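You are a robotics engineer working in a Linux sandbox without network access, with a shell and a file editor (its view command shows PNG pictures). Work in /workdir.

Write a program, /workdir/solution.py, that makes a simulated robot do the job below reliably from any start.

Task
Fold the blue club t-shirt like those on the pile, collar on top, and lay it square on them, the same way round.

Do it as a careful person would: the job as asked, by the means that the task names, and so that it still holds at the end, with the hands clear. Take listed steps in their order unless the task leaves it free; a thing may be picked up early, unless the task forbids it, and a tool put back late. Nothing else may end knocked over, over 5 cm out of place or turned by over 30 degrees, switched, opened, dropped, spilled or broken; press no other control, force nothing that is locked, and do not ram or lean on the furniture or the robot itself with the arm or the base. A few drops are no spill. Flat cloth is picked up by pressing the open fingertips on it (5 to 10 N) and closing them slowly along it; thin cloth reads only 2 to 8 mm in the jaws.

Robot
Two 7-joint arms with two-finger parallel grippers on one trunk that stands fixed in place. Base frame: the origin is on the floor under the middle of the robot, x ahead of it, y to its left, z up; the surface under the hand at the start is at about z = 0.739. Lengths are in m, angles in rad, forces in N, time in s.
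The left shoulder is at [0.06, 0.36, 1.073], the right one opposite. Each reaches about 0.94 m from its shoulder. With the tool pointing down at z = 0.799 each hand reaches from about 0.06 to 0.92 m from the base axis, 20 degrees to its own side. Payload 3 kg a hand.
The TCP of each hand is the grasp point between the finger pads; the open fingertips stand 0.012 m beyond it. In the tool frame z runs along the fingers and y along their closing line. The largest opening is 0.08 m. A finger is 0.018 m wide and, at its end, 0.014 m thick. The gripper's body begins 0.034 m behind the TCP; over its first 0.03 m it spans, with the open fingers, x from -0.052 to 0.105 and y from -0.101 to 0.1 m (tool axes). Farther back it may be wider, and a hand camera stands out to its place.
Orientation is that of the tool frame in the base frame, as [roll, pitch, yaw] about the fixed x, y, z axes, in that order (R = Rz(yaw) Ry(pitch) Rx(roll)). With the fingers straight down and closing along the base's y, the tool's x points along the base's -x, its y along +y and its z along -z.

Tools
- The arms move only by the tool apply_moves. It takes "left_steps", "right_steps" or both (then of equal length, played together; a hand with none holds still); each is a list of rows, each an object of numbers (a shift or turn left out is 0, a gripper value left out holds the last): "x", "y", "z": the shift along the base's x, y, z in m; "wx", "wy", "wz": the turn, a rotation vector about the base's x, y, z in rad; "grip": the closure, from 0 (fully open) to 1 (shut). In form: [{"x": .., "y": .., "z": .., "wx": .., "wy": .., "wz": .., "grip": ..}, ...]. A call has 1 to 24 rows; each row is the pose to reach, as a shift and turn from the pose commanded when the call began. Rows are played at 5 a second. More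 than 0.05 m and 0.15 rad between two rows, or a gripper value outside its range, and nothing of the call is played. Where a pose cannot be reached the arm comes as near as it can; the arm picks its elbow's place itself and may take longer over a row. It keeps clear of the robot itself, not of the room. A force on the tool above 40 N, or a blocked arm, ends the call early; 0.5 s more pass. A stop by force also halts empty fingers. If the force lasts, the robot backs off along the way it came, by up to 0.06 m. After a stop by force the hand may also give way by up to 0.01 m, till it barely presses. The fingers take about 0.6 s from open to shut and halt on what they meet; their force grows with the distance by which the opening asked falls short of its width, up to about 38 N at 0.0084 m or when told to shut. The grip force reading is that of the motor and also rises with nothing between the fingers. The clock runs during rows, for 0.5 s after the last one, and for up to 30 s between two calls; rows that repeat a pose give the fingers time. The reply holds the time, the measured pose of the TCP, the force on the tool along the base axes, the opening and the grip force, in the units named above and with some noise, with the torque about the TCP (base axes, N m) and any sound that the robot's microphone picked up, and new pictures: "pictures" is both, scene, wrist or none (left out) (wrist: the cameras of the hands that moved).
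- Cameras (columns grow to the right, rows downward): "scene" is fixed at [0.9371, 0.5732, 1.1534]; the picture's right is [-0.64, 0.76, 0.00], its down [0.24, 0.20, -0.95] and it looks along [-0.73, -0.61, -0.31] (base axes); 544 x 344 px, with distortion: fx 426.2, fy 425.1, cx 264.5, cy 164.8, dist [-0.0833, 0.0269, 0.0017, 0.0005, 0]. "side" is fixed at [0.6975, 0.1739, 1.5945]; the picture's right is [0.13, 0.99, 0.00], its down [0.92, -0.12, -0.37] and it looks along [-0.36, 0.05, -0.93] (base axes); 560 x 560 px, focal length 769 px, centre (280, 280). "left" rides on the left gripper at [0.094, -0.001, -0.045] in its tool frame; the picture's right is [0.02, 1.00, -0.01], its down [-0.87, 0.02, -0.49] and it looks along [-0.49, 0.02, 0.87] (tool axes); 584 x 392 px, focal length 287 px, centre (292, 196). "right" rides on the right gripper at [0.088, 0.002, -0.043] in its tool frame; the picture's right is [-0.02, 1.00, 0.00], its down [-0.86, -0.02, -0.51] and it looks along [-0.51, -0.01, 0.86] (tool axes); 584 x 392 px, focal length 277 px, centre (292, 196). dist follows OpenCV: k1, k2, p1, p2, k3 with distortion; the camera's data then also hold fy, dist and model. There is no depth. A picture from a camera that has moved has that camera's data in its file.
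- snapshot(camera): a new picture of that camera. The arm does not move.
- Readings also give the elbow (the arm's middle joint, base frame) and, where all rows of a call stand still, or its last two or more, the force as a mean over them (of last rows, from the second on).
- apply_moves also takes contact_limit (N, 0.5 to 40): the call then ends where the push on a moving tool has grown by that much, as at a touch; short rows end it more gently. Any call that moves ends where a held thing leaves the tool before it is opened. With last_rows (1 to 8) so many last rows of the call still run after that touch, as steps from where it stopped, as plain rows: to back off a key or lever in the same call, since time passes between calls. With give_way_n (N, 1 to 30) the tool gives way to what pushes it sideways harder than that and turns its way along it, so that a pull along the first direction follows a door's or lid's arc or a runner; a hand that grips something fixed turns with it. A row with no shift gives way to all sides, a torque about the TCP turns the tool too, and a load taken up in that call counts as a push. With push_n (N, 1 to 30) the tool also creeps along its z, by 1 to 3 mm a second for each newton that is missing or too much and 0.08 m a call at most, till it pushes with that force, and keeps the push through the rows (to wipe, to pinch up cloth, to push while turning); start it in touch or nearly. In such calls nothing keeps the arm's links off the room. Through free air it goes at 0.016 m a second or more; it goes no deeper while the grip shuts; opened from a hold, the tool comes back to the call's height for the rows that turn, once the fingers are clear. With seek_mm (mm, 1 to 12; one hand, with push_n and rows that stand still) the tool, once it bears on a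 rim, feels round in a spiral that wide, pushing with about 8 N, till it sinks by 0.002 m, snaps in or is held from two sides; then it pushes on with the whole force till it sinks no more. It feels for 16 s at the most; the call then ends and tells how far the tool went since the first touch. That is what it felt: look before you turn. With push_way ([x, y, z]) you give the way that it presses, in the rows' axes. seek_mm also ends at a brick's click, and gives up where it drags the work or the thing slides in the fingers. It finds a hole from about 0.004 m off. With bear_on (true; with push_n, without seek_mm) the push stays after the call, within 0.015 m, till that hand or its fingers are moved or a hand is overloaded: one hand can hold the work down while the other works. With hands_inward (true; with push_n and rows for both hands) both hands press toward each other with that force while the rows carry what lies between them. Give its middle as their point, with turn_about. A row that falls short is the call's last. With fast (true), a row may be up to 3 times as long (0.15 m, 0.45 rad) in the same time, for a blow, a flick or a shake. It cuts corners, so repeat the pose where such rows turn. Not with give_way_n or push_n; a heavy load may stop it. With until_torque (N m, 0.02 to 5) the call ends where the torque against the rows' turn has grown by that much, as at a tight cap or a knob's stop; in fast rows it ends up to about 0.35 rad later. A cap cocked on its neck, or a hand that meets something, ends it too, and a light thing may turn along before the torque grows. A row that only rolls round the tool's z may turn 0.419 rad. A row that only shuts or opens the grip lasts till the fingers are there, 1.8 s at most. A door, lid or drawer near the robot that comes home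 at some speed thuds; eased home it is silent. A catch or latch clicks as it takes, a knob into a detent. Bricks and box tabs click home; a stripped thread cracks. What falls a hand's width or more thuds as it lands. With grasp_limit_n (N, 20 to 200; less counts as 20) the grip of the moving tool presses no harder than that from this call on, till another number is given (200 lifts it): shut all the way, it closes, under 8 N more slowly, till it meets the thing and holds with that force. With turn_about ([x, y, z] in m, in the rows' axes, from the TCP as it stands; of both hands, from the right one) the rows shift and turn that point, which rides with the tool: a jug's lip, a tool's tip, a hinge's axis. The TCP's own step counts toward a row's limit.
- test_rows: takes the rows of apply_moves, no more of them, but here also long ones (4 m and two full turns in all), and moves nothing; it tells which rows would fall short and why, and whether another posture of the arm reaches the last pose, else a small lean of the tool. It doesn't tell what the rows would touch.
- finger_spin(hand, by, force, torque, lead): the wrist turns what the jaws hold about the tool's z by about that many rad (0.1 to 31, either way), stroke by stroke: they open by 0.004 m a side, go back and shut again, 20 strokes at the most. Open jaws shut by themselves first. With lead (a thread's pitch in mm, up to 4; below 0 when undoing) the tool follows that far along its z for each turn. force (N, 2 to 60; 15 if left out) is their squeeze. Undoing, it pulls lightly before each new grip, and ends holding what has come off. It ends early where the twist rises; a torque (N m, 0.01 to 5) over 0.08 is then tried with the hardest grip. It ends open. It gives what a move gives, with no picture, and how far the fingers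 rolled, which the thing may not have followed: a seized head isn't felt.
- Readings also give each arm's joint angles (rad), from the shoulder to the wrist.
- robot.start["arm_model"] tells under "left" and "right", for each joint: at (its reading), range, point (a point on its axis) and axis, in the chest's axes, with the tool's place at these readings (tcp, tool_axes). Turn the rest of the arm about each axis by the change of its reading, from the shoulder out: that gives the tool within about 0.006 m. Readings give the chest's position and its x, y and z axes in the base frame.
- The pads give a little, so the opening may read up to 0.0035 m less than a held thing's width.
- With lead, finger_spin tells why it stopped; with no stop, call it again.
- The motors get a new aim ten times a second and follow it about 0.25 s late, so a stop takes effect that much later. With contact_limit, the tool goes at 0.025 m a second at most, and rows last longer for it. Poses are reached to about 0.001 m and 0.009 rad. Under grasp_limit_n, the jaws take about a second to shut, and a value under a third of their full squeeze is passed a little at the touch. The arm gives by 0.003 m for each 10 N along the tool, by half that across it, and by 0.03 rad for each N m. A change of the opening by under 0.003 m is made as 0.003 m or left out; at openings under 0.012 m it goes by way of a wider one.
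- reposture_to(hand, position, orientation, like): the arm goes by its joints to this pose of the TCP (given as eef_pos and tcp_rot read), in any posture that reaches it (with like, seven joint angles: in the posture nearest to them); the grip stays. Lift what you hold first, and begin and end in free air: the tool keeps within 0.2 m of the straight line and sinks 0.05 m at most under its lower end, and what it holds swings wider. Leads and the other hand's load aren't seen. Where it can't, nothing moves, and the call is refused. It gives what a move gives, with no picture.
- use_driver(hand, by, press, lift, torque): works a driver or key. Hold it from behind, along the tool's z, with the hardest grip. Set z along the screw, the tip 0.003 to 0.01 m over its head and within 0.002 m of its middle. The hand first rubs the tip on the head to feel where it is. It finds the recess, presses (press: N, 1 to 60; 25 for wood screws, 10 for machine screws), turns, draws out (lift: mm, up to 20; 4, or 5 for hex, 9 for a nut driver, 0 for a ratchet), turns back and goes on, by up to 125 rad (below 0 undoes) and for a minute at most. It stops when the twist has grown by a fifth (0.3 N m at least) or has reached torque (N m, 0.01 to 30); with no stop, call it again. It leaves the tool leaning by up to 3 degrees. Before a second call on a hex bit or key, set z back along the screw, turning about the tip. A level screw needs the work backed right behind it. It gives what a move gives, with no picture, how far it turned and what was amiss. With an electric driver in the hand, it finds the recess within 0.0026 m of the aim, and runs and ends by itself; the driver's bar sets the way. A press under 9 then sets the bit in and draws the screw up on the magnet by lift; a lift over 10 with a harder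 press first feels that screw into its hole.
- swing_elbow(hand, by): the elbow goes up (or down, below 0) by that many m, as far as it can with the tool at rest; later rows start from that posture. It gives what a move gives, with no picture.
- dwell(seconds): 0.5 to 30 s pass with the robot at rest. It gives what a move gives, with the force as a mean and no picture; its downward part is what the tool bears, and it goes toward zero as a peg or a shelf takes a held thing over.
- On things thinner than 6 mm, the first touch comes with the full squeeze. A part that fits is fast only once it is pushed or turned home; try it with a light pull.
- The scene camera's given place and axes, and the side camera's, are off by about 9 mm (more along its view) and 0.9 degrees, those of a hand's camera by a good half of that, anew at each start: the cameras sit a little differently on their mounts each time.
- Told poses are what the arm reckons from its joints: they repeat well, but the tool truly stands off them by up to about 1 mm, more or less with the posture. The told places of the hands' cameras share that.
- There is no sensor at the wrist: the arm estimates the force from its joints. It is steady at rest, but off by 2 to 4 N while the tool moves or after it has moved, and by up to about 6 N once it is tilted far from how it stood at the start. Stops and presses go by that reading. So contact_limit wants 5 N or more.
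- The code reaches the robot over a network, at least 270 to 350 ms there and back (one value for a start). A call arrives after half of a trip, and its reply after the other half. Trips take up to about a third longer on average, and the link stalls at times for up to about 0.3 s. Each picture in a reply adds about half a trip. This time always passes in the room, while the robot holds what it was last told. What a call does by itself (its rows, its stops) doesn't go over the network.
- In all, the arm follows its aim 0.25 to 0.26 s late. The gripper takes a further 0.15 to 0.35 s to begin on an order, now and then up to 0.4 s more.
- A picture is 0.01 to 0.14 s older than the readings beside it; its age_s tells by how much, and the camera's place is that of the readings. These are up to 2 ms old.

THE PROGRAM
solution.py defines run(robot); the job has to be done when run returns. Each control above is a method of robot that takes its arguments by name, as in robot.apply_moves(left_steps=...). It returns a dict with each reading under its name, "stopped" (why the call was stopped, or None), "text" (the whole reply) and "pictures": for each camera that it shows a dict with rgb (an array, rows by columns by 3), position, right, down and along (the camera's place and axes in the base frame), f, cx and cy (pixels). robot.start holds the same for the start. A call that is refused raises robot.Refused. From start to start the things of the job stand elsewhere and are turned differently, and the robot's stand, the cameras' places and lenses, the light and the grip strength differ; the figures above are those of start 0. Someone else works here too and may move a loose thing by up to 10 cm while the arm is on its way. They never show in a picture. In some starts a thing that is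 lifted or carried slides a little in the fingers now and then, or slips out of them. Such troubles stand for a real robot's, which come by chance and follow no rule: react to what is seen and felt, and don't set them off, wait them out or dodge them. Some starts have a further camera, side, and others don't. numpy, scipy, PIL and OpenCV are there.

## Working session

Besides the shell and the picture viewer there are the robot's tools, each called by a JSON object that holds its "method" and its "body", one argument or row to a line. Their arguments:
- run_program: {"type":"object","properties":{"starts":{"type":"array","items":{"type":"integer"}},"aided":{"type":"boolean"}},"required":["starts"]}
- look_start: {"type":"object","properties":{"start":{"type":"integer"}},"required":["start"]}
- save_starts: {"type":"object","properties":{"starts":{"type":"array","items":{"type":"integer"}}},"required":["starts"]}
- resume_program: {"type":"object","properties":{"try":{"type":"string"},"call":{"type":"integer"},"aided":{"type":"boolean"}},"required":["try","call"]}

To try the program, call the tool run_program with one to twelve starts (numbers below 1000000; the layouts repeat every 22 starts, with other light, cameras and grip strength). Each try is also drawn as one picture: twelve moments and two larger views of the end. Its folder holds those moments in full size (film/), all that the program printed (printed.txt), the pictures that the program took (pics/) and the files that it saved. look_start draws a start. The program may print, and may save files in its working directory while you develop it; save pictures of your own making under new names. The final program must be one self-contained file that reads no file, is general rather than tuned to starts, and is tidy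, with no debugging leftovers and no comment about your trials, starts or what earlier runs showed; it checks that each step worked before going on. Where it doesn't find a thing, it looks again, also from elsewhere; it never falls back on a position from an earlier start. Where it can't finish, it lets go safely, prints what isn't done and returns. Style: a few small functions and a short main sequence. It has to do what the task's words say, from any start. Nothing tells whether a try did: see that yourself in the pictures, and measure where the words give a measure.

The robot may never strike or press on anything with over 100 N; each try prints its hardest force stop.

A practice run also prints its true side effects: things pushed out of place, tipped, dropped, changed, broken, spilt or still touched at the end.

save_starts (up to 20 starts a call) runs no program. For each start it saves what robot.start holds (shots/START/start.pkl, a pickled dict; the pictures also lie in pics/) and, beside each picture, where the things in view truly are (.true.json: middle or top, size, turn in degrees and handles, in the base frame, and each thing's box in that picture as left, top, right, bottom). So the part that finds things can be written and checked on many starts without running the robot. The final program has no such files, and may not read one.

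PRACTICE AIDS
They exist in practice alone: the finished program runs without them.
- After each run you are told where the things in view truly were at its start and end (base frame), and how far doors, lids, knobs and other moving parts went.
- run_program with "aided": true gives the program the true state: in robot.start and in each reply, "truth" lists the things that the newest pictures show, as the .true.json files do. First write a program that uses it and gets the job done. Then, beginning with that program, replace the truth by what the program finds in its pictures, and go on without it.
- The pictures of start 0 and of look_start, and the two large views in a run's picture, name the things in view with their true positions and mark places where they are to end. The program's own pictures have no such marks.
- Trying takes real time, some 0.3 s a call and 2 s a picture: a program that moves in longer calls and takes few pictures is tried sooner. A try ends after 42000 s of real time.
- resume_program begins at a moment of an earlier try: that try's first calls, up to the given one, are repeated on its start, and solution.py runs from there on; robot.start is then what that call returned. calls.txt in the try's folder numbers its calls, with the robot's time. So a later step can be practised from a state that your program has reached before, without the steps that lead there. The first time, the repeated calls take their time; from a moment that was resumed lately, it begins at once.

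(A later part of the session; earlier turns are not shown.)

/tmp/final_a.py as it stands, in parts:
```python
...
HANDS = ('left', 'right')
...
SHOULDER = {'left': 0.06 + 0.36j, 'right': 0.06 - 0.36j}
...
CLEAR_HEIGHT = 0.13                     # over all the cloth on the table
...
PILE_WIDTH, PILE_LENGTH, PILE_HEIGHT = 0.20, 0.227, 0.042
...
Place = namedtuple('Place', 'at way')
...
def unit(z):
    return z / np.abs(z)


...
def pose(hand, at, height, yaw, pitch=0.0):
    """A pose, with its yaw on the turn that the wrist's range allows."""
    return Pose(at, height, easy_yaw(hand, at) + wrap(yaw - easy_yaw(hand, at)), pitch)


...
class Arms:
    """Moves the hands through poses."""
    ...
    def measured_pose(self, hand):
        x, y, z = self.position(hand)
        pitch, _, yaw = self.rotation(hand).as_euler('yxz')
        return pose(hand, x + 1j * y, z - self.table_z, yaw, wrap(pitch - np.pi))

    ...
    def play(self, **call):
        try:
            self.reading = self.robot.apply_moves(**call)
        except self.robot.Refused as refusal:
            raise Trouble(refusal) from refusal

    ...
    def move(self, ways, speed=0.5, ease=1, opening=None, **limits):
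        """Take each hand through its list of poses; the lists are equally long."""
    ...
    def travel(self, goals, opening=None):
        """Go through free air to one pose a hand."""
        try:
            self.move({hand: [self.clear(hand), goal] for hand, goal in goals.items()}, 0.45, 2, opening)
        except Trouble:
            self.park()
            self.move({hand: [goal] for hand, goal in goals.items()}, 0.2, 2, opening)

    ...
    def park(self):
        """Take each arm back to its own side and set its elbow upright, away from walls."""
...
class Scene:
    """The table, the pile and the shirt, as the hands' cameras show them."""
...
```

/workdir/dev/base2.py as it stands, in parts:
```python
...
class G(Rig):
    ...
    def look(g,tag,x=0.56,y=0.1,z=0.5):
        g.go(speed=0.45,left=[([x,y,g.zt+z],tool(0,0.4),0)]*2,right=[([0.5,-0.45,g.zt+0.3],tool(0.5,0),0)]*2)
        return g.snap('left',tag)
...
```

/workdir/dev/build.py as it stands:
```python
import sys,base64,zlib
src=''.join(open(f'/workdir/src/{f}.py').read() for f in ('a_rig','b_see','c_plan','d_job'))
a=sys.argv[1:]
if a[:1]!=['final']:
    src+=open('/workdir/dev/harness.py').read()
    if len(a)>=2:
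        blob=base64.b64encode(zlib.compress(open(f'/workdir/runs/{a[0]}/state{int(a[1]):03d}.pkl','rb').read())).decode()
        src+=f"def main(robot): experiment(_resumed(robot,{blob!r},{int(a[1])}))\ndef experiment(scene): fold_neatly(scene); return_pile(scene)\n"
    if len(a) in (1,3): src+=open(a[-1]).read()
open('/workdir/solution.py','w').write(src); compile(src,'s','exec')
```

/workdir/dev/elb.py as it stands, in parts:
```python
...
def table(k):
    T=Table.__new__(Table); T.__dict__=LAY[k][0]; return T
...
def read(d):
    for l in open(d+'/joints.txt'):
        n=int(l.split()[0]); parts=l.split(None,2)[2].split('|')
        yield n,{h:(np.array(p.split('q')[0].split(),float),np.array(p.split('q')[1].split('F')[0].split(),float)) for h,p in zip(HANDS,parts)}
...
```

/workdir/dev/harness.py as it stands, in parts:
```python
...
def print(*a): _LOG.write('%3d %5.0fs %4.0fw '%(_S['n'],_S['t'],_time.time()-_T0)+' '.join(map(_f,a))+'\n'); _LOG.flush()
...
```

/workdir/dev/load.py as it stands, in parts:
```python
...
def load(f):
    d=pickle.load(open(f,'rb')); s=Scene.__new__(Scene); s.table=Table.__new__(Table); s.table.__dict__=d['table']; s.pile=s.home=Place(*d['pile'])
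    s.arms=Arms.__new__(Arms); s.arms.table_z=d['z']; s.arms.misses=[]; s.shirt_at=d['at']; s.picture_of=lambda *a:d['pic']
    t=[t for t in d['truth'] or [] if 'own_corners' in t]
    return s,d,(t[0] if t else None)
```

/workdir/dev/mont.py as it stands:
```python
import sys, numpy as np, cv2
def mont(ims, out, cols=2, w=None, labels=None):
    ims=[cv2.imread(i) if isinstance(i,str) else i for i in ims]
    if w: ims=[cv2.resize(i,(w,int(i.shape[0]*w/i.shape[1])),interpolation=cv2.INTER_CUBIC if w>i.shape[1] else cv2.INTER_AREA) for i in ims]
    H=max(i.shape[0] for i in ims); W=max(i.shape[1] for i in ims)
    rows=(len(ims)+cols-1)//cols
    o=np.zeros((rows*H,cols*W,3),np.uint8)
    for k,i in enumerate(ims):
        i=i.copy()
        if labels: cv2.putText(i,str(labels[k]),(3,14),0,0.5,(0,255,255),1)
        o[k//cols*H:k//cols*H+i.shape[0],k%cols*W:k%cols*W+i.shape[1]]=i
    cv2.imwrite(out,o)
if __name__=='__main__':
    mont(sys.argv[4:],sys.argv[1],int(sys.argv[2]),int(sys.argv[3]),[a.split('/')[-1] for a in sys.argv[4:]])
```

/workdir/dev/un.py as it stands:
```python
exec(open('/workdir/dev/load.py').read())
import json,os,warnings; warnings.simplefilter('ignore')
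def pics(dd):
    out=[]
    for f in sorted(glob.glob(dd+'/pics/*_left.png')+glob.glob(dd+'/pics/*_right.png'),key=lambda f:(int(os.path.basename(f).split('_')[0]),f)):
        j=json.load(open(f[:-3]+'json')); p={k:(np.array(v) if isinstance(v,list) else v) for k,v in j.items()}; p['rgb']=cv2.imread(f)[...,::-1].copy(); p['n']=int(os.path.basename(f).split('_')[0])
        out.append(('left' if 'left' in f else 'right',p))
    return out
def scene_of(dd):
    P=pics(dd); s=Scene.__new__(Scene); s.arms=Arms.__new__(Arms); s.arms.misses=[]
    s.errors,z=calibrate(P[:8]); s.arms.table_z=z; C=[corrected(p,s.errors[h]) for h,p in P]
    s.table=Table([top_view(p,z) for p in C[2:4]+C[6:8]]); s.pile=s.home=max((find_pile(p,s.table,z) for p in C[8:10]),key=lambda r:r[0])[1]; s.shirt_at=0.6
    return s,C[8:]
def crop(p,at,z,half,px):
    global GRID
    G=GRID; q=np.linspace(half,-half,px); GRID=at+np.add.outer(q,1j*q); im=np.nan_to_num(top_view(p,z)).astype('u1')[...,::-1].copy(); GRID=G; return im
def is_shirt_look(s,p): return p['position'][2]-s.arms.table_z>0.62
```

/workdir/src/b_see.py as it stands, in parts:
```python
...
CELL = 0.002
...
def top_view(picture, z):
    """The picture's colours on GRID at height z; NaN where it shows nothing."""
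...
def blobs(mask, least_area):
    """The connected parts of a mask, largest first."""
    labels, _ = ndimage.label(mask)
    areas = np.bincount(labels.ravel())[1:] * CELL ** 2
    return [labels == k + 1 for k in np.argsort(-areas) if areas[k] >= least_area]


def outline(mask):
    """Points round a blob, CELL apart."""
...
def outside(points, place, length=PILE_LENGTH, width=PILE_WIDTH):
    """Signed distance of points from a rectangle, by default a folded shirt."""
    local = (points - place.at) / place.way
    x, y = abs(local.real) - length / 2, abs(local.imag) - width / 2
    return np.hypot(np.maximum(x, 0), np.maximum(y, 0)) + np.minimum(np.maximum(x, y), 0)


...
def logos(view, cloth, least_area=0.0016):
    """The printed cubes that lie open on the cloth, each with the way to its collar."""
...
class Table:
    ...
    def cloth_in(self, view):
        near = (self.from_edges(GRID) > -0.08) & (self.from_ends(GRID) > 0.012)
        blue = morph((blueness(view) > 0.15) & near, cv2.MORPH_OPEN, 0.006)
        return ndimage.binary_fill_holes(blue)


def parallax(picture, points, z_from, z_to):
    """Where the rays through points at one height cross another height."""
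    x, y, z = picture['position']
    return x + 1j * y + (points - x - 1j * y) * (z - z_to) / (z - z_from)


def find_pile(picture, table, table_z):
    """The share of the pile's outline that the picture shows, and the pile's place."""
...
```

View /workdir/runs/060_start56/film.png

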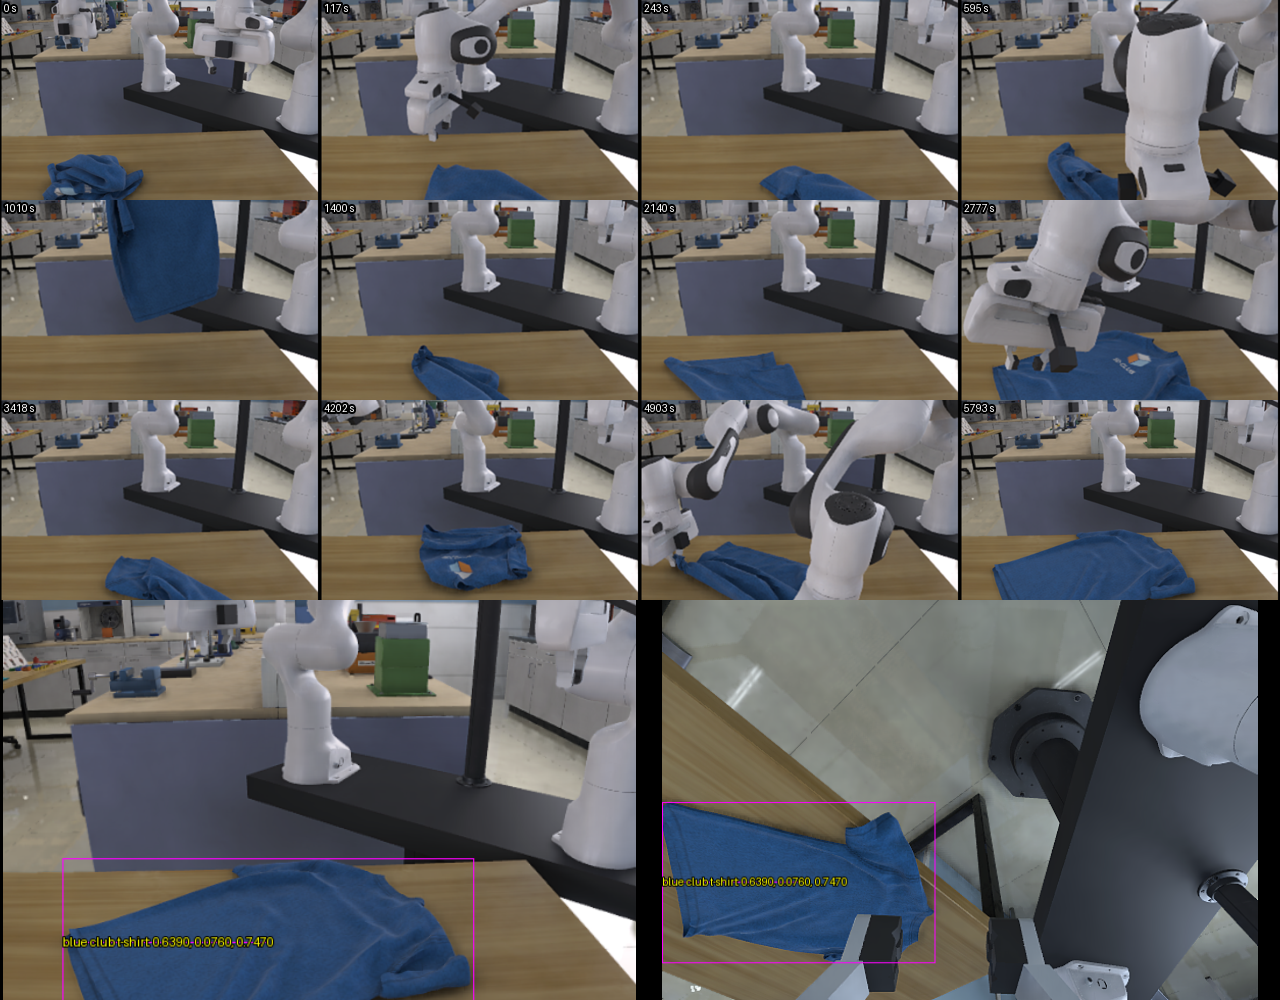

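View /workdir/runs/060_start73/film.png

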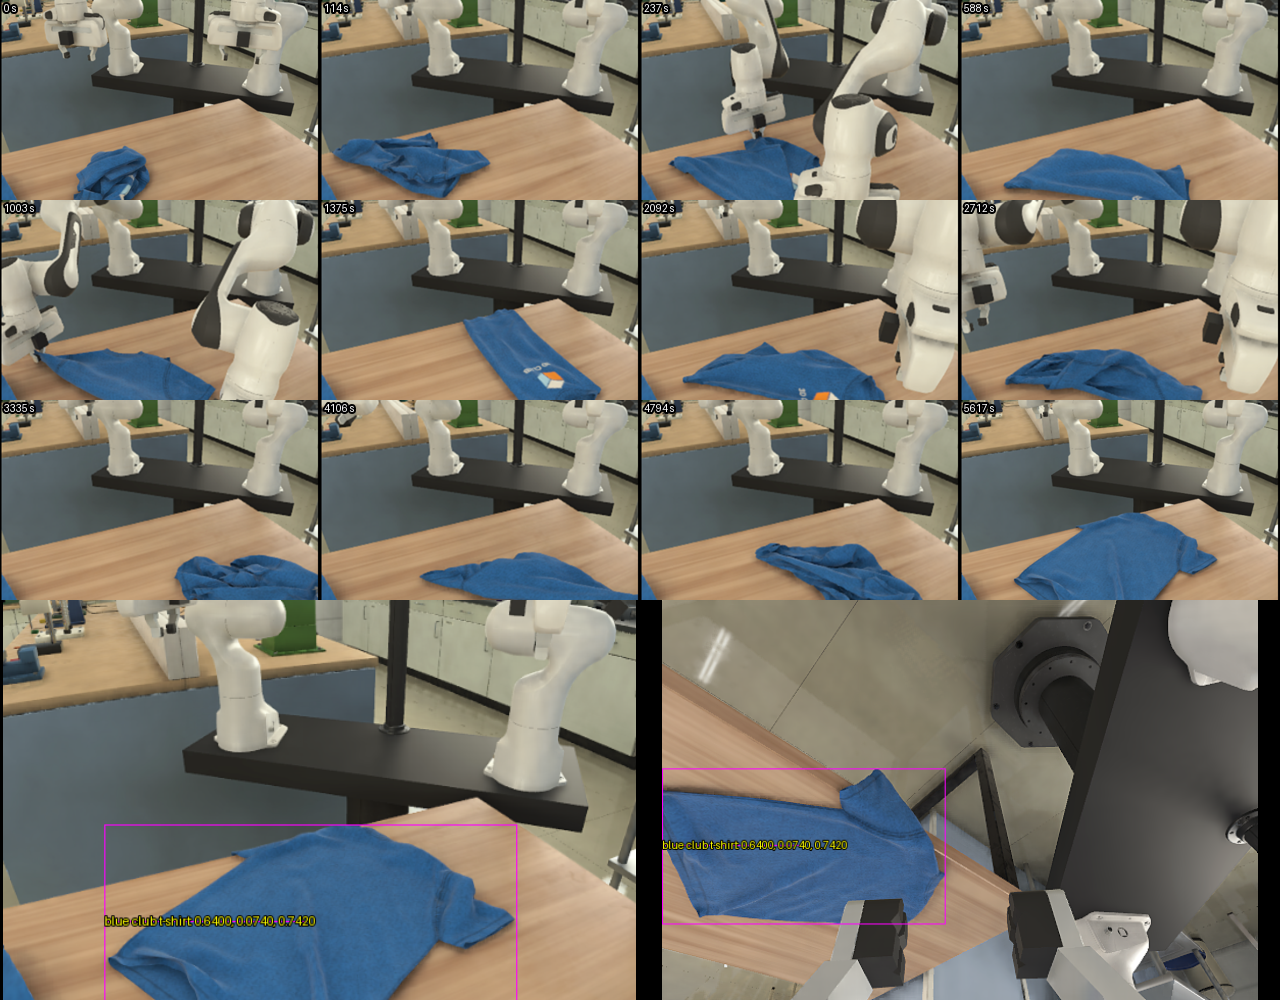

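```bash
cd /workdir; python3 dev/dist.py v
```

```text
0 (0.70 -0.21 -3|0.31 11)x3 (0.76 -0.25 -3|0.36 11) (0.76 -0.25 -3|0.36 12)
1 (0.47 -0.54 3|0.28 -11)x2 (0.64 -0.42 2|0.44 -12)x3
2 (0.63 -0.42 -14|0.33 8)x2 (0.68 0.41 166|0.27 9) (0.64 -0.42 -14|0.33 9) (0.74 0.36 166|0.32 9)
3 (0.56 -0.42 3|0.37 0)x5
4 (0.41 -0.36 -0|0.29 -8)x2 (0.51 -0.38 -0|0.39 -8)
5 (0.85 0.35 -178|0.34 0) (0.45 -0.35 2|0.26 0)x2
6 (0.68 -0.38 9|0.49 -15)x3
7 (0.62 -0.34 15|0.36 -1)x3
8 (0.58 -0.27 -17|0.28 11) (0.64 -0.31 -17|0.33 11) (0.86 -0.37 -17|0.54 11)
9 (0.61 -0.19 -13|0.27 -1) (0.56 -0.34 -13|0.22 -2)x2
10 (0.76 -0.46 33|0.39 11)x3 (0.82 -0.50 33|0.44 11)
11 (0.68 -0.30 9|0.52 -13) (0.46 -0.35 8|0.32 -13)x2 (0.52 -0.31 9|0.37 -12)
12 (0.68 -0.44 21|0.35 -2)x3 (0.62 -0.68 21|0.30 -2)
13 (0.53 -0.45 -28|0.29 -4)x4
14 (0.62 -0.19 46|0.35 15)x4
15 (0.62 -0.50 -27|0.28 1)x3 (0.72 -0.40 -28|0.38 1)
16 (0.56 -0.23 6|0.31 3)x4
17 (0.71 -0.30 17|0.35 13)x4
18 (0.51 -0.35 11|0.27 -3)x4
19 (0.73 -0.46 -12|0.51 -13)x2 (0.53 -0.67 -12|0.35 -13) (0.91 -0.11 33|0.47 32)
20 (0.42 -0.46 -25|0.35 -14)x2 (0.45 -0.37 -25|0.35 -14)x2
21 (0.71 0.40 -159|0.34 14)x2 (0.71 -0.51 21|0.33 15) (0.67 -0.57 21|0.28 14)
86 [(5, 0.79, 0), (1042, 0.8, 11), (1053, 0.89, 32)]
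```

```bash
cd /workdir; cat dev/load.py; cat > dev/t16.py <<'E'
exec(open('/workdir/dev/un.py').read())
dd=sys.argv[1]; s,C=scene_of(dd); z=s.arms.table_z
print('home',s.home)
for p in C:
    h=p['position'][2]-z
    if h<0.54:
        sh,pl=find_pile(p,s.table,z)
        print(p['n'],'%.2f'%sh,pl and '(%.3f %.3f) %.0f'%(pl.at.real,pl.at.imag,np.degrees(np.angle(pl.way))),end=' | ')
E
python3 dev/t16.py runs/060_start58
```

```text
import pickle,glob,re,sys
sys.path.insert(0,'/workdir/dev')
from mont import mont
exec(''.join(open(f'/workdir/src/{f}.py').read() for f in ('a_rig','b_see','c_plan','d_job')))
def load(f):
    d=pickle.load(open(f,'rb')); s=Scene.__new__(Scene); s.table=Table.__new__(Table); s.table.__dict__=d['table']; s.pile=s.home=Place(*d['pile'])
    s.arms=Arms.__new__(Arms); s.arms.table_z=d['z']; s.arms.misses=[]; s.shirt_at=d['at']; s.picture_of=lambda *a:d['pic']
    t=[t for t in d['truth'] or [] if 'own_corners' in t]
    return s,d,(t[0] if t else None)
home Place(at=np.complex128(0.7223513248683558-0.37296343478954375j), way=np.complex128(0.6702131976823151+0.7421686261574563j))
29 0.77 (0.722 -0.373) 48 | 33 0.76 (0.722 -0.373) 48 | 55 0.76 (0.723 -0.373) 49 | 76 0.77 (0.722 -0.373) 47 | 94 0.79 (0.661 -0.304) 40 | 112 0.79 (0.713 -0.495) -3 | 131 0.79 (0.712 -0.494) -3 | 149 0.76 (0.712 -0.496) -1 | 168 0.78 (0.712 -0.496) -1 | 196 0.77 (0.712 -0.496) -1 | 219 0.78 (0.712 -0.496) -1 | 245 0.77 (0.712 -0.495) -2 | 267 0.77 (0.711 -0.495) -2 | 289 0.77 (0.711 -0.495) -2 | 310 0.77 (0.712 -0.496) -1 | 332 0.77 (0.711 -0.495) -1 | 358 0.77 (0.711 -0.495) -2 | 375 0.79 (0.681 -0.171) 15 | 398 0.85 (0.688 -0.161) 16 | 423 0.82 (0.745 -0.487) 7 | 426 0.72 (0.744 -0.487) 7 | 429 0.00 None | 433 0.00 None | 436 0.83 (0.745 -0.487) 7 | 463 0.78 (0.736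 -0.496) 5 | 479 0.77 (0.736 -0.496) 6 | 496 0.76 (0.736 -0.496) 4 | 513 0.78 (0.736 -0.496) 5 | 530 0.78 (0.736 -0.496) 5 | 558 0.76 (0.736 -0.496) 5 | 578 0.77 (0.736 -0.496) 5 | 598 0.77 (0.736 -0.495) 5 | 618 0.78 (0.736 -0.496) 5 | 642 0.76 (0.736 -0.495) 3 | 658 0.78 (0.688 -0.172) 16 | 690 0.99 (0.745 -0.439) 10 | 701 0.97 (0.700 -0.341) 35 | 713 0.97 (0.721 -0.372) 39 | 
```

```bash
cd /workdir; ls runs/060_start58/pics | grep png | awk -F_ '$1>370 && $1<470' | tr '\n' ' '; echo; sed -n 335,410p runs/060_start58/calls.txt | cut -c1-170
```

```text
375_right.png 378_left.png 395_right.png 398_right.png 401_left.png 404_right.png 407_right.png 410_left.png 423_right.png 426_right.png 429_right.png 433_left.png 436_right.png 439_left.png 442_right.png 445_right.png 448_left.png 463_right.png 466_right.png 
335 932.7 s apply_moves
336 937.3 s apply_moves
337 941.2 s apply_moves
338 943.7 s apply_moves
339 945.2 s apply_moves
340 948.3 s reposture_to
341 950.9 s reposture_to
342 954.5 s apply_moves
343 954.8 s snapshot
344 958.4 s reposture_to
345 961.5 s apply_moves
346 961.8 s snapshot
347 965.5 s reposture_to
348 969.9 s apply_moves
349 970.2 s snapshot
350 973.9 s reposture_to
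351 976.4 s apply_moves
352 976.7 s snapshot
353 980.3 s reposture_to
354 984.0 s apply_moves
355 984.3 s snapshot
356 988.6 s reposture_to
357 991.4 s apply_moves
358 991.9 s snapshot
359 995.8 s reposture_to
360 996.2 s test_rows
361 998.9 s apply_moves
362 1000.2 s apply_moves
363 1003.5 s apply_moves
364 1017.2 s apply_moves
365 1029.3 s apply_moves
366 1030.6 s apply_moves
367 1032.7 s apply_moves
368 1035.8 s reposture_to
369 1038.5 s apply_moves
370 1038.8 s snapshot
371 1042.4 s reposture_to
372 1045.2 s apply_moves
373 1045.5 s snapshot
374 1049.1 s reposture_to
375 1052.0 s apply_moves
376 1052.5 s snapshot
377 1056.1 s reposture_to
378 1058.9 s apply_moves
379 1059.3 s snapshot
380 1063.0 s reposture_to
381 1065.4 s apply_moves
382 1065.9 s snapshot
383 1069.5 s reposture_to
384 1072.6 s apply_moves
385 1073.1 s snapshot
386 1076.7 s reposture_to
387 1080.0 s apply_moves
388 1080.5 s snapshot
389 1084.8 s reposture_to
390 1087.8 s apply_moves
391 1088.2 s snapshot
392 1091.8 s reposture_to
393 1094.6 s apply_moves
394 1095.0 s snapshot
395 1098.5 s reposture_to
396 1101.5 s apply_moves
397 1103.0 s apply_moves
398 1105.6 s apply_moves
399 1108.0 s apply_moves
400 1111.7 s apply_moves
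401 1113.0 s apply_moves
402 1118.1 s apply_moves
403 1122.8 s apply_moves
404 1125.3 s apply_moves
405 1127.1 s apply_moves
406 1129.4 s reposture_to
407 1132.5 s apply_moves
408 1133.0 s snapshot
409 1136.6 s reposture_to
410 1139.6 s apply_moves
```

```bash
cd /workdir; cat > dev/t17.py <<'E'
exec(open('/workdir/dev/un.py').read())
dd=sys.argv[1]; ims=[];lab=[]
for n in sys.argv[2:]:
    for f in glob.glob(dd+'/pics/%03d_*.png'%int(n)):
        ims.append(cv2.resize(cv2.imread(f),(390,262))); lab.append(n)
mont(ims,'v/m.png',3,None,lab)
E
python3 dev/t17.py runs/060_start58 375 398 423 426 429 433 436 463
```

```text
(no output)
```

View /workdir/v/m.png

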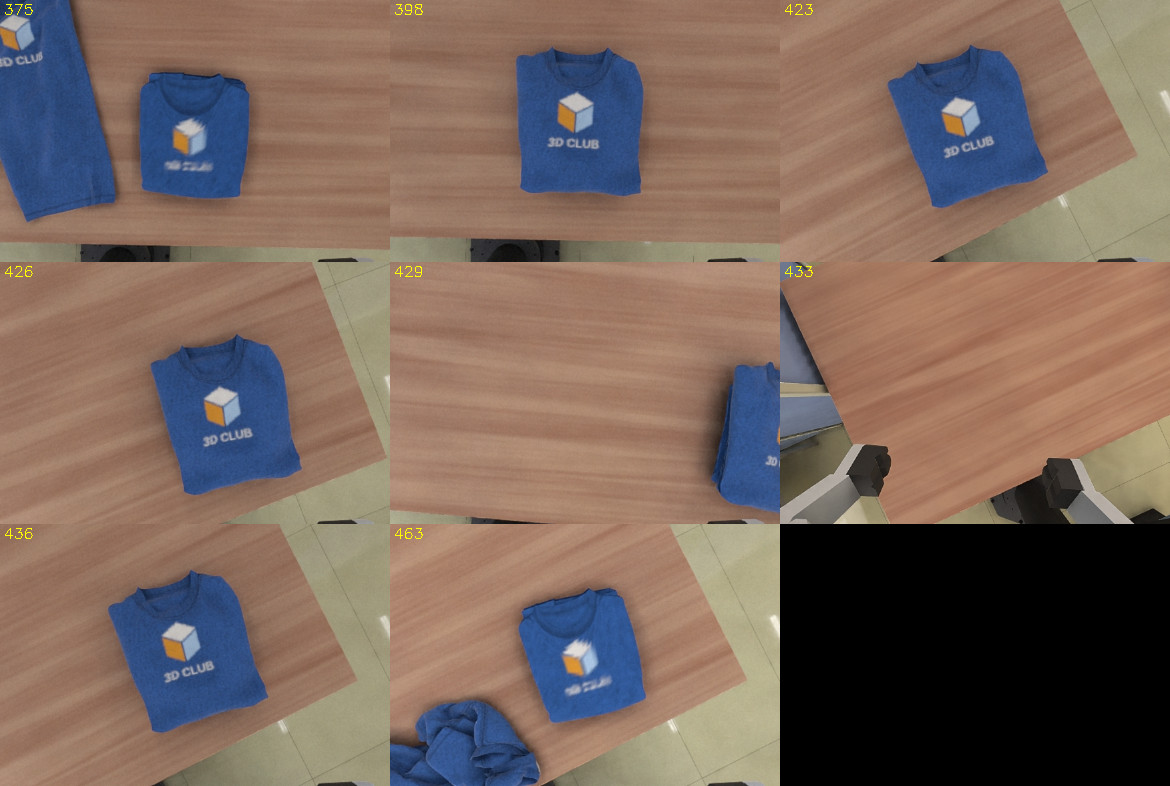

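```bash
cd /workdir; ls runs | cut -c1-3 | sort | uniq -c | tail -16 | tr '\n' ' '; cat > dev/t18.py <<'E'
exec(open('/workdir/dev/un.py').read())
def fp(picture, table, table_z, load):
    top = table_z + PILE_HEIGHT - 0.004 + load[0]
    view = top_view(picture, top); best = (0, None)
    for cloth in blobs(table.cloth_in(view), 0.035):
        upper = outline(cloth); lower = parallax(picture, upper, top, table_z + 0.004)
        def misfit(values):
            place = Place(values[0] + 1j * values[1], np.exp(1j * values[2]))
            return np.minimum(outside(upper, place)-load[1], outside(lower, place))
        for logo, turn in itertools.product(logos(view, cloth), (-0.25, 0.25)):
            guess = [logo.at.real, logo.at.imag, np.angle(logo.way) + turn]
            fit = least_squares(misfit, guess, loss='cauchy', f_scale=0.01, x_scale=[1, 1, 8])
            share = (abs(fit.fun) < 0.011).sum() * CELL / (2 * PILE_LENGTH + 2 * PILE_WIDTH)
            if share > best[0]: best = (share, Place(fit.x[0] + 1j * fit.x[1], np.exp(1j * fit.x[2])))
    return best
for dd in sorted(glob.glob('runs/059*')):
    F=sorted(glob.glob(dd+'/look*pile.pkl'),key=lambda f:int(re.findall(r'look(\d+)',f)[0]))
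    K=[k for k,f in enumerate(F) if 'stack' in f]
    for k in K:
        if k+1<len(F) and 'stack' not in F[k+1]:
            s,d,t=load(F[k+1]); T=[Place(complex(*t['centre'][:2]),np.exp(1j*np.radians(t['yaw']+90))) for t in d['truth'] if t['name'].startswith('fold')]
            m=F[k+1][9:25]
            for L in ((0,0),(0.019,0),(0.019,0.005),(0.019,0.008)):
                sh,p=fp(d['pic'],s.table,d['z'],L); m+=' | %.2f'%sh+(' %2.0f %2.0f'%(1000*abs(p.at-np.mean([t.at for t in T])),np.degrees(np.angle(p.way/T[0].way))) if T and p else '')
            print(m)
s,C=scene_of('runs/060_start58')
print(s.arms.table_z)
for p in C:
    if p['n'] in (423,426,436):
        print(p['n'],p['position'][2],[['%.2f'%fp(p,s.table,s.arms.table_z+dz,L)[0] for L in ((0,0),(0.019,0),(0.019,0.005),(0.019,0.008))] for dz in (0,-0.005,-0.01)])
E
python3 dev/t18.py
```

```text
      1 045      12 046      12 047       1 048       1 049       1 050       1 051       1 052       1 053       1 054       1 055       1 056       1 057       1 058      12 059      12 060 start26/look219_ | 1.03  5 -1 | 1.04  5 -1 | 1.06  5 -1 | 1.03  4 -1
start27/look230_ | 0.83  8 -1 | 0.93  7 -1 | 1.00  6 -1 | 0.93  6 -1
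start29/look173_ | 0.82 13  1 | 0.90 13  1 | 0.97 13  2 | 0.89 13  3
start38/look224_ | 0.93 10  0 | 1.03 11  0 | 1.00 10  1 | 0.88 10  1
start44/look194_ | 0.84  9 -1 | 1.05  9 -1 | 1.05  9 -1 | 1.01  9 -1
start46/look204_ | 0.88  9 -1 | 1.03 10 -1 | 1.06  9 -1 | 1.03  9 -1
start53/look254_ | 0.86 11 -5 | 0.99 10 -4 | 1.03  9 -3 | 0.98  9 -3
0.7650717589133058
423 1.2110105687811639 [['0.82', '1.03', '1.03', '0.97'], ['0.69', '1.01', '1.05', '1.03'], ['0.64', '0.97', '1.06', '1.05']]
426 1.210902581806808 [['0.72', '1.00', '1.03', '0.98'], ['0.69', '0.95', '1.04', '1.03'], ['0.64', '0.86', '1.05', '1.06']]
436 1.211427803292628 [['0.83', '1.04', '1.03', '0.99'], ['0.70', '1.02', '1.05', '1.03'], ['0.64', '0.98', '1.06', '1.06']]
```

```bash
cd /workdir; cp -r src /tmp/src_060; cat > dev/e24.py <<'E'
def main(robot):
    arms=Arms(robot); s=Scene(arms); print('table',s.table.__dict__)
    for N in (5,10):
        hand=min(HANDS,key=lambda h:abs(s.pile.at-SHOULDER[h])); out=unit(s.pile.at-SHOULDER[hand])
        line=s.pile.at-out*np.arange(0,0.2,0.002); at=line[outside(line,s.pile)<-0.02][-1]
        print('R',abs(s.pile.at-SHOULDER[hand]),abs(at-SHOULDER[hand]))
        p=pose(hand,at,CLEAR_HEIGHT,np.angle(-out),0.7)
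        arms.park(); arms.travel({hand:p},0.02); arms.move({hand:[p._replace(height=0.065)]},0.1)
        for _ in range(4):
            arms.play(**{hand+'_steps':[{}]*8},push_n=N,push_way=[0,0,-1]); print(arms.measured_pose(hand),arms.reading[hand+'_force'])
            if arms.reading[hand+'_force'][2]>N-2: break
        arms.play(**{hand+'_steps':[dict(x=-out.real*d,y=-out.imag*d) for d in np.linspace(0.004,0.04,10)]},push_n=N,push_way=[0,0,-1]); print(arms.measured_pose(hand),arms.reading[hand+'_force'])
        arms.pose[hand]=arms.measured_pose(hand)
        s.pile=s.find_pile([s.pile.at])
E
python3 dev/build.py dev/e24.py
```

```text
(no output)
```

{"method": "run_program", "body": {
  "starts": [73,1053],
  "aided": true
}}

```text
start 73: the program ran to its end; ended at 98 s after 41 calls; force stops 0; side effects: club pile was pushed out of place; picture: runs/064_start73/film.png
truly, at the start (base frame, m): blue club t-shirt middle [0.792, 0.002, 0.77], its own corners (two of the hem, then the upper outer ends) [[0.738, -0.057, 0.742], [0.812, -0.022, 0.745], [0.862, -0.049, 0.741], [0.687, -0.005, 0.741]], the middle of its top edge [0.86, 0.078, 0.75], 18% lying open
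truly, at the end (base frame, m): blue club t-shirt middle [0.792, 0.002, 0.77], its own corners (two of the hem, then the upper outer ends) [[0.738, -0.057, 0.742], [0.812, -0.022, 0.745], [0.862, -0.049, 0.741], [0.687, -0.005, 0.741]], the middle of its top edge [0.86, 0.078, 0.75], 18% lying open; folded club t-shirt middle [0.947, -0.247, 0.771], turned -29.0 degrees; folded club t-shirt middle [0.956, -0.236, 0.751], turned -31.0 degrees

start 1053: the program ran to its end; ended at 94 s after 39 calls; force stops 0; side effects: club pile was pushed out of place; picture: runs/064_start1053/film.png
truly, at the start (base frame, m): blue club t-shirt middle [0.657, 0.251, 0.77], its own corners (two of the hem, then the upper outer ends) [[0.576, 0.257, 0.742], [0.651, 0.221, 0.745], [0.661, 0.165, 0.741], [0.585, 0.328, 0.741]], the middle of its top edge [0.758, 0.246, 0.749], 18% lying open
truly, at the end (base frame, m): blue club t-shirt middle [0.657, 0.251, 0.77], its own corners (two of the hem, then the upper outer ends) [[0.576, 0.257, 0.742], [0.651, 0.221, 0.745], [0.661, 0.165, 0.741], [0.585, 0.328, 0.741]], the middle of its top edge [0.758, 0.246, 0.749], 18% lying open; folded club t-shirt middle [0.838, -0.133, 0.771], turned -55.0 degrees; folded club t-shirt middle [0.851, -0.131, 0.75], turned -58.0 degrees
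```

```bash
cd /workdir; cp /tmp/final_a.py solution.py; tail -n 30 runs/061*/log.txt | cut -c1-260
```

```text
tail: cannot open 'runs/061*/log.txt' for reading: No such file or directory
```

```bash
cd /workdir; ls -ld --time-style=full-iso runs/06[1-4]* | cut -c30-; ls -lt --time-style=full-iso dev src | grep -v '^total' | head -14 | cut -c25-; ls -l --time-style=full-iso src | cut -c25-; cat src/a_rig.py src/b_see.py src/c_plan.py src/d_job.py | diff - /tmp/final_a.py && echo src-same; ls -d /tmp/src_060/*; tail -n 30 runs/06[1-4]*/log.txt | cut -c1-260
```

```text
 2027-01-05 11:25:34.110313063 +0000 runs/064_start1053
 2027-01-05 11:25:37.274313197 +0000 runs/064_start73

  1030 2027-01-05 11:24:03.548237232 +0000 e24.py
  1949 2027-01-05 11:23:22.806307525 +0000 t18.py
   249 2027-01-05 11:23:07.697998214 +0000 t17.py
   322 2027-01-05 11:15:17.757663187 +0000 t16.py
 16217 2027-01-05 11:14:54.441365230 +0000 dist.pkl
  3359 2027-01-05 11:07:50.237380996 +0000 new.pkl
  1811 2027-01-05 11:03:33.622257368 +0000 dist.py
  1226 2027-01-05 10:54:06.465926439 +0000 fin.py
  1177 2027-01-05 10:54:06.464160428 +0000 un.py
   726 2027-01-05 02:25:48.589747964 +0000 t15.py
  1042 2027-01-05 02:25:35.938011325 +0000 t14.py
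   553 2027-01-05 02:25:23.920946056 +0000 prof.py
  5861 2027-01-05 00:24:02.920774726 +0000 harness.py

 19388 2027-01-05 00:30:11.646108029 +0000 a_rig.py
 13651 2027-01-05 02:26:32.343986809 +0000 b_see.py
 13540 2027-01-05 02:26:32.347391562 +0000 c_plan.py
 17485 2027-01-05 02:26:18.048046934 +0000 d_job.py
src-same
/tmp/src_060/a_rig.py
/tmp/src_060/b_see.py
/tmp/src_060/c_plan.py
/tmp/src_060/d_job.py
==> runs/064_start1053/log.txt <==
 21    45s   27w PILE P[(0.914,-0.116) 34] true [P[(0.914,-0.113) 35] P[(0.926,-0.111) 32]] z 0.740
 21    45s   27w table {w:(0.855,0.518) n:0.399 f:1.120 r:-0.851 l:0.469}
 21    45s   27w R 0.888 0.790
 25    58s   34w [(0.820,-0.144) 0.053 3.421 0.700] [-0.900 0.700 4.100]
 26    61s   38w [(0.783,-0.154) 0.052 3.420 0.705] [3.200 -0.300 3.500]
 30    70s   45w PILE P[(0.876,-0.126) 34] true [P[(0.876,-0.123) 35] P[(0.889,-0.120) 32]] z 0.740
 30    70s   45w R 0.848 0.750
 34    82s   52w [(0.781,-0.154) 0.051 3.419 0.705] [-4.800 -2.800 8.900]
 35    85s   56w [(0.746,-0.164) 0.051 3.417 0.712] [5.000 1.400 8.900]
 39    94s   62w PILE P[(0.839,-0.137) 33] true [P[(0.838,-0.133) 35] P[(0.851,-0.131) 32]] z 0.740
 39    94s   62w END

==> runs/064_start73/log.txt <==
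 21    43s   26w PILE P[(1.025,-0.241) 62] true [] z 0.741
 21    43s   26w table {w:(0.735,0.678) n:0.305 f:1.033 r:-1.251 l:0.072}
 21    43s   26w R 0.973 0.877
 25    56s   33w [(0.930,-0.252) 0.059 3.267 0.703] [-0.600 -0.100 2.000]
 26    58s   35w [(0.930,-0.252) 0.054 3.265 0.703] [-0.800 0.300 4.400]
 27    61s   38w [(0.891,-0.258) 0.052 3.263 0.705] [2.300 -1.400 3.700]
 31    70s   45w PILE P[(0.985,-0.246) 61] true [P[(0.986,-0.243) 61]] z 0.741
 31    70s   45w R 0.932 0.834
 35    83s   52w [(0.888,-0.259) 0.053 3.263 0.707] [-1.500 -1.500 6.400]
 36    85s   55w [(0.888,-0.258) 0.052 3.262 0.709] [-2.900 -1.700 9.500]
 37    88s   59w [(0.851,-0.263) 0.051 3.262 0.716] [4.700 -0.500 8.400]
 41    97s   65w PILE P[(0.947,-0.250) 61] true [P[(0.947,-0.247) 61] P[(0.956,-0.236) 59]] z 0.741
 41    97s   65w END
```

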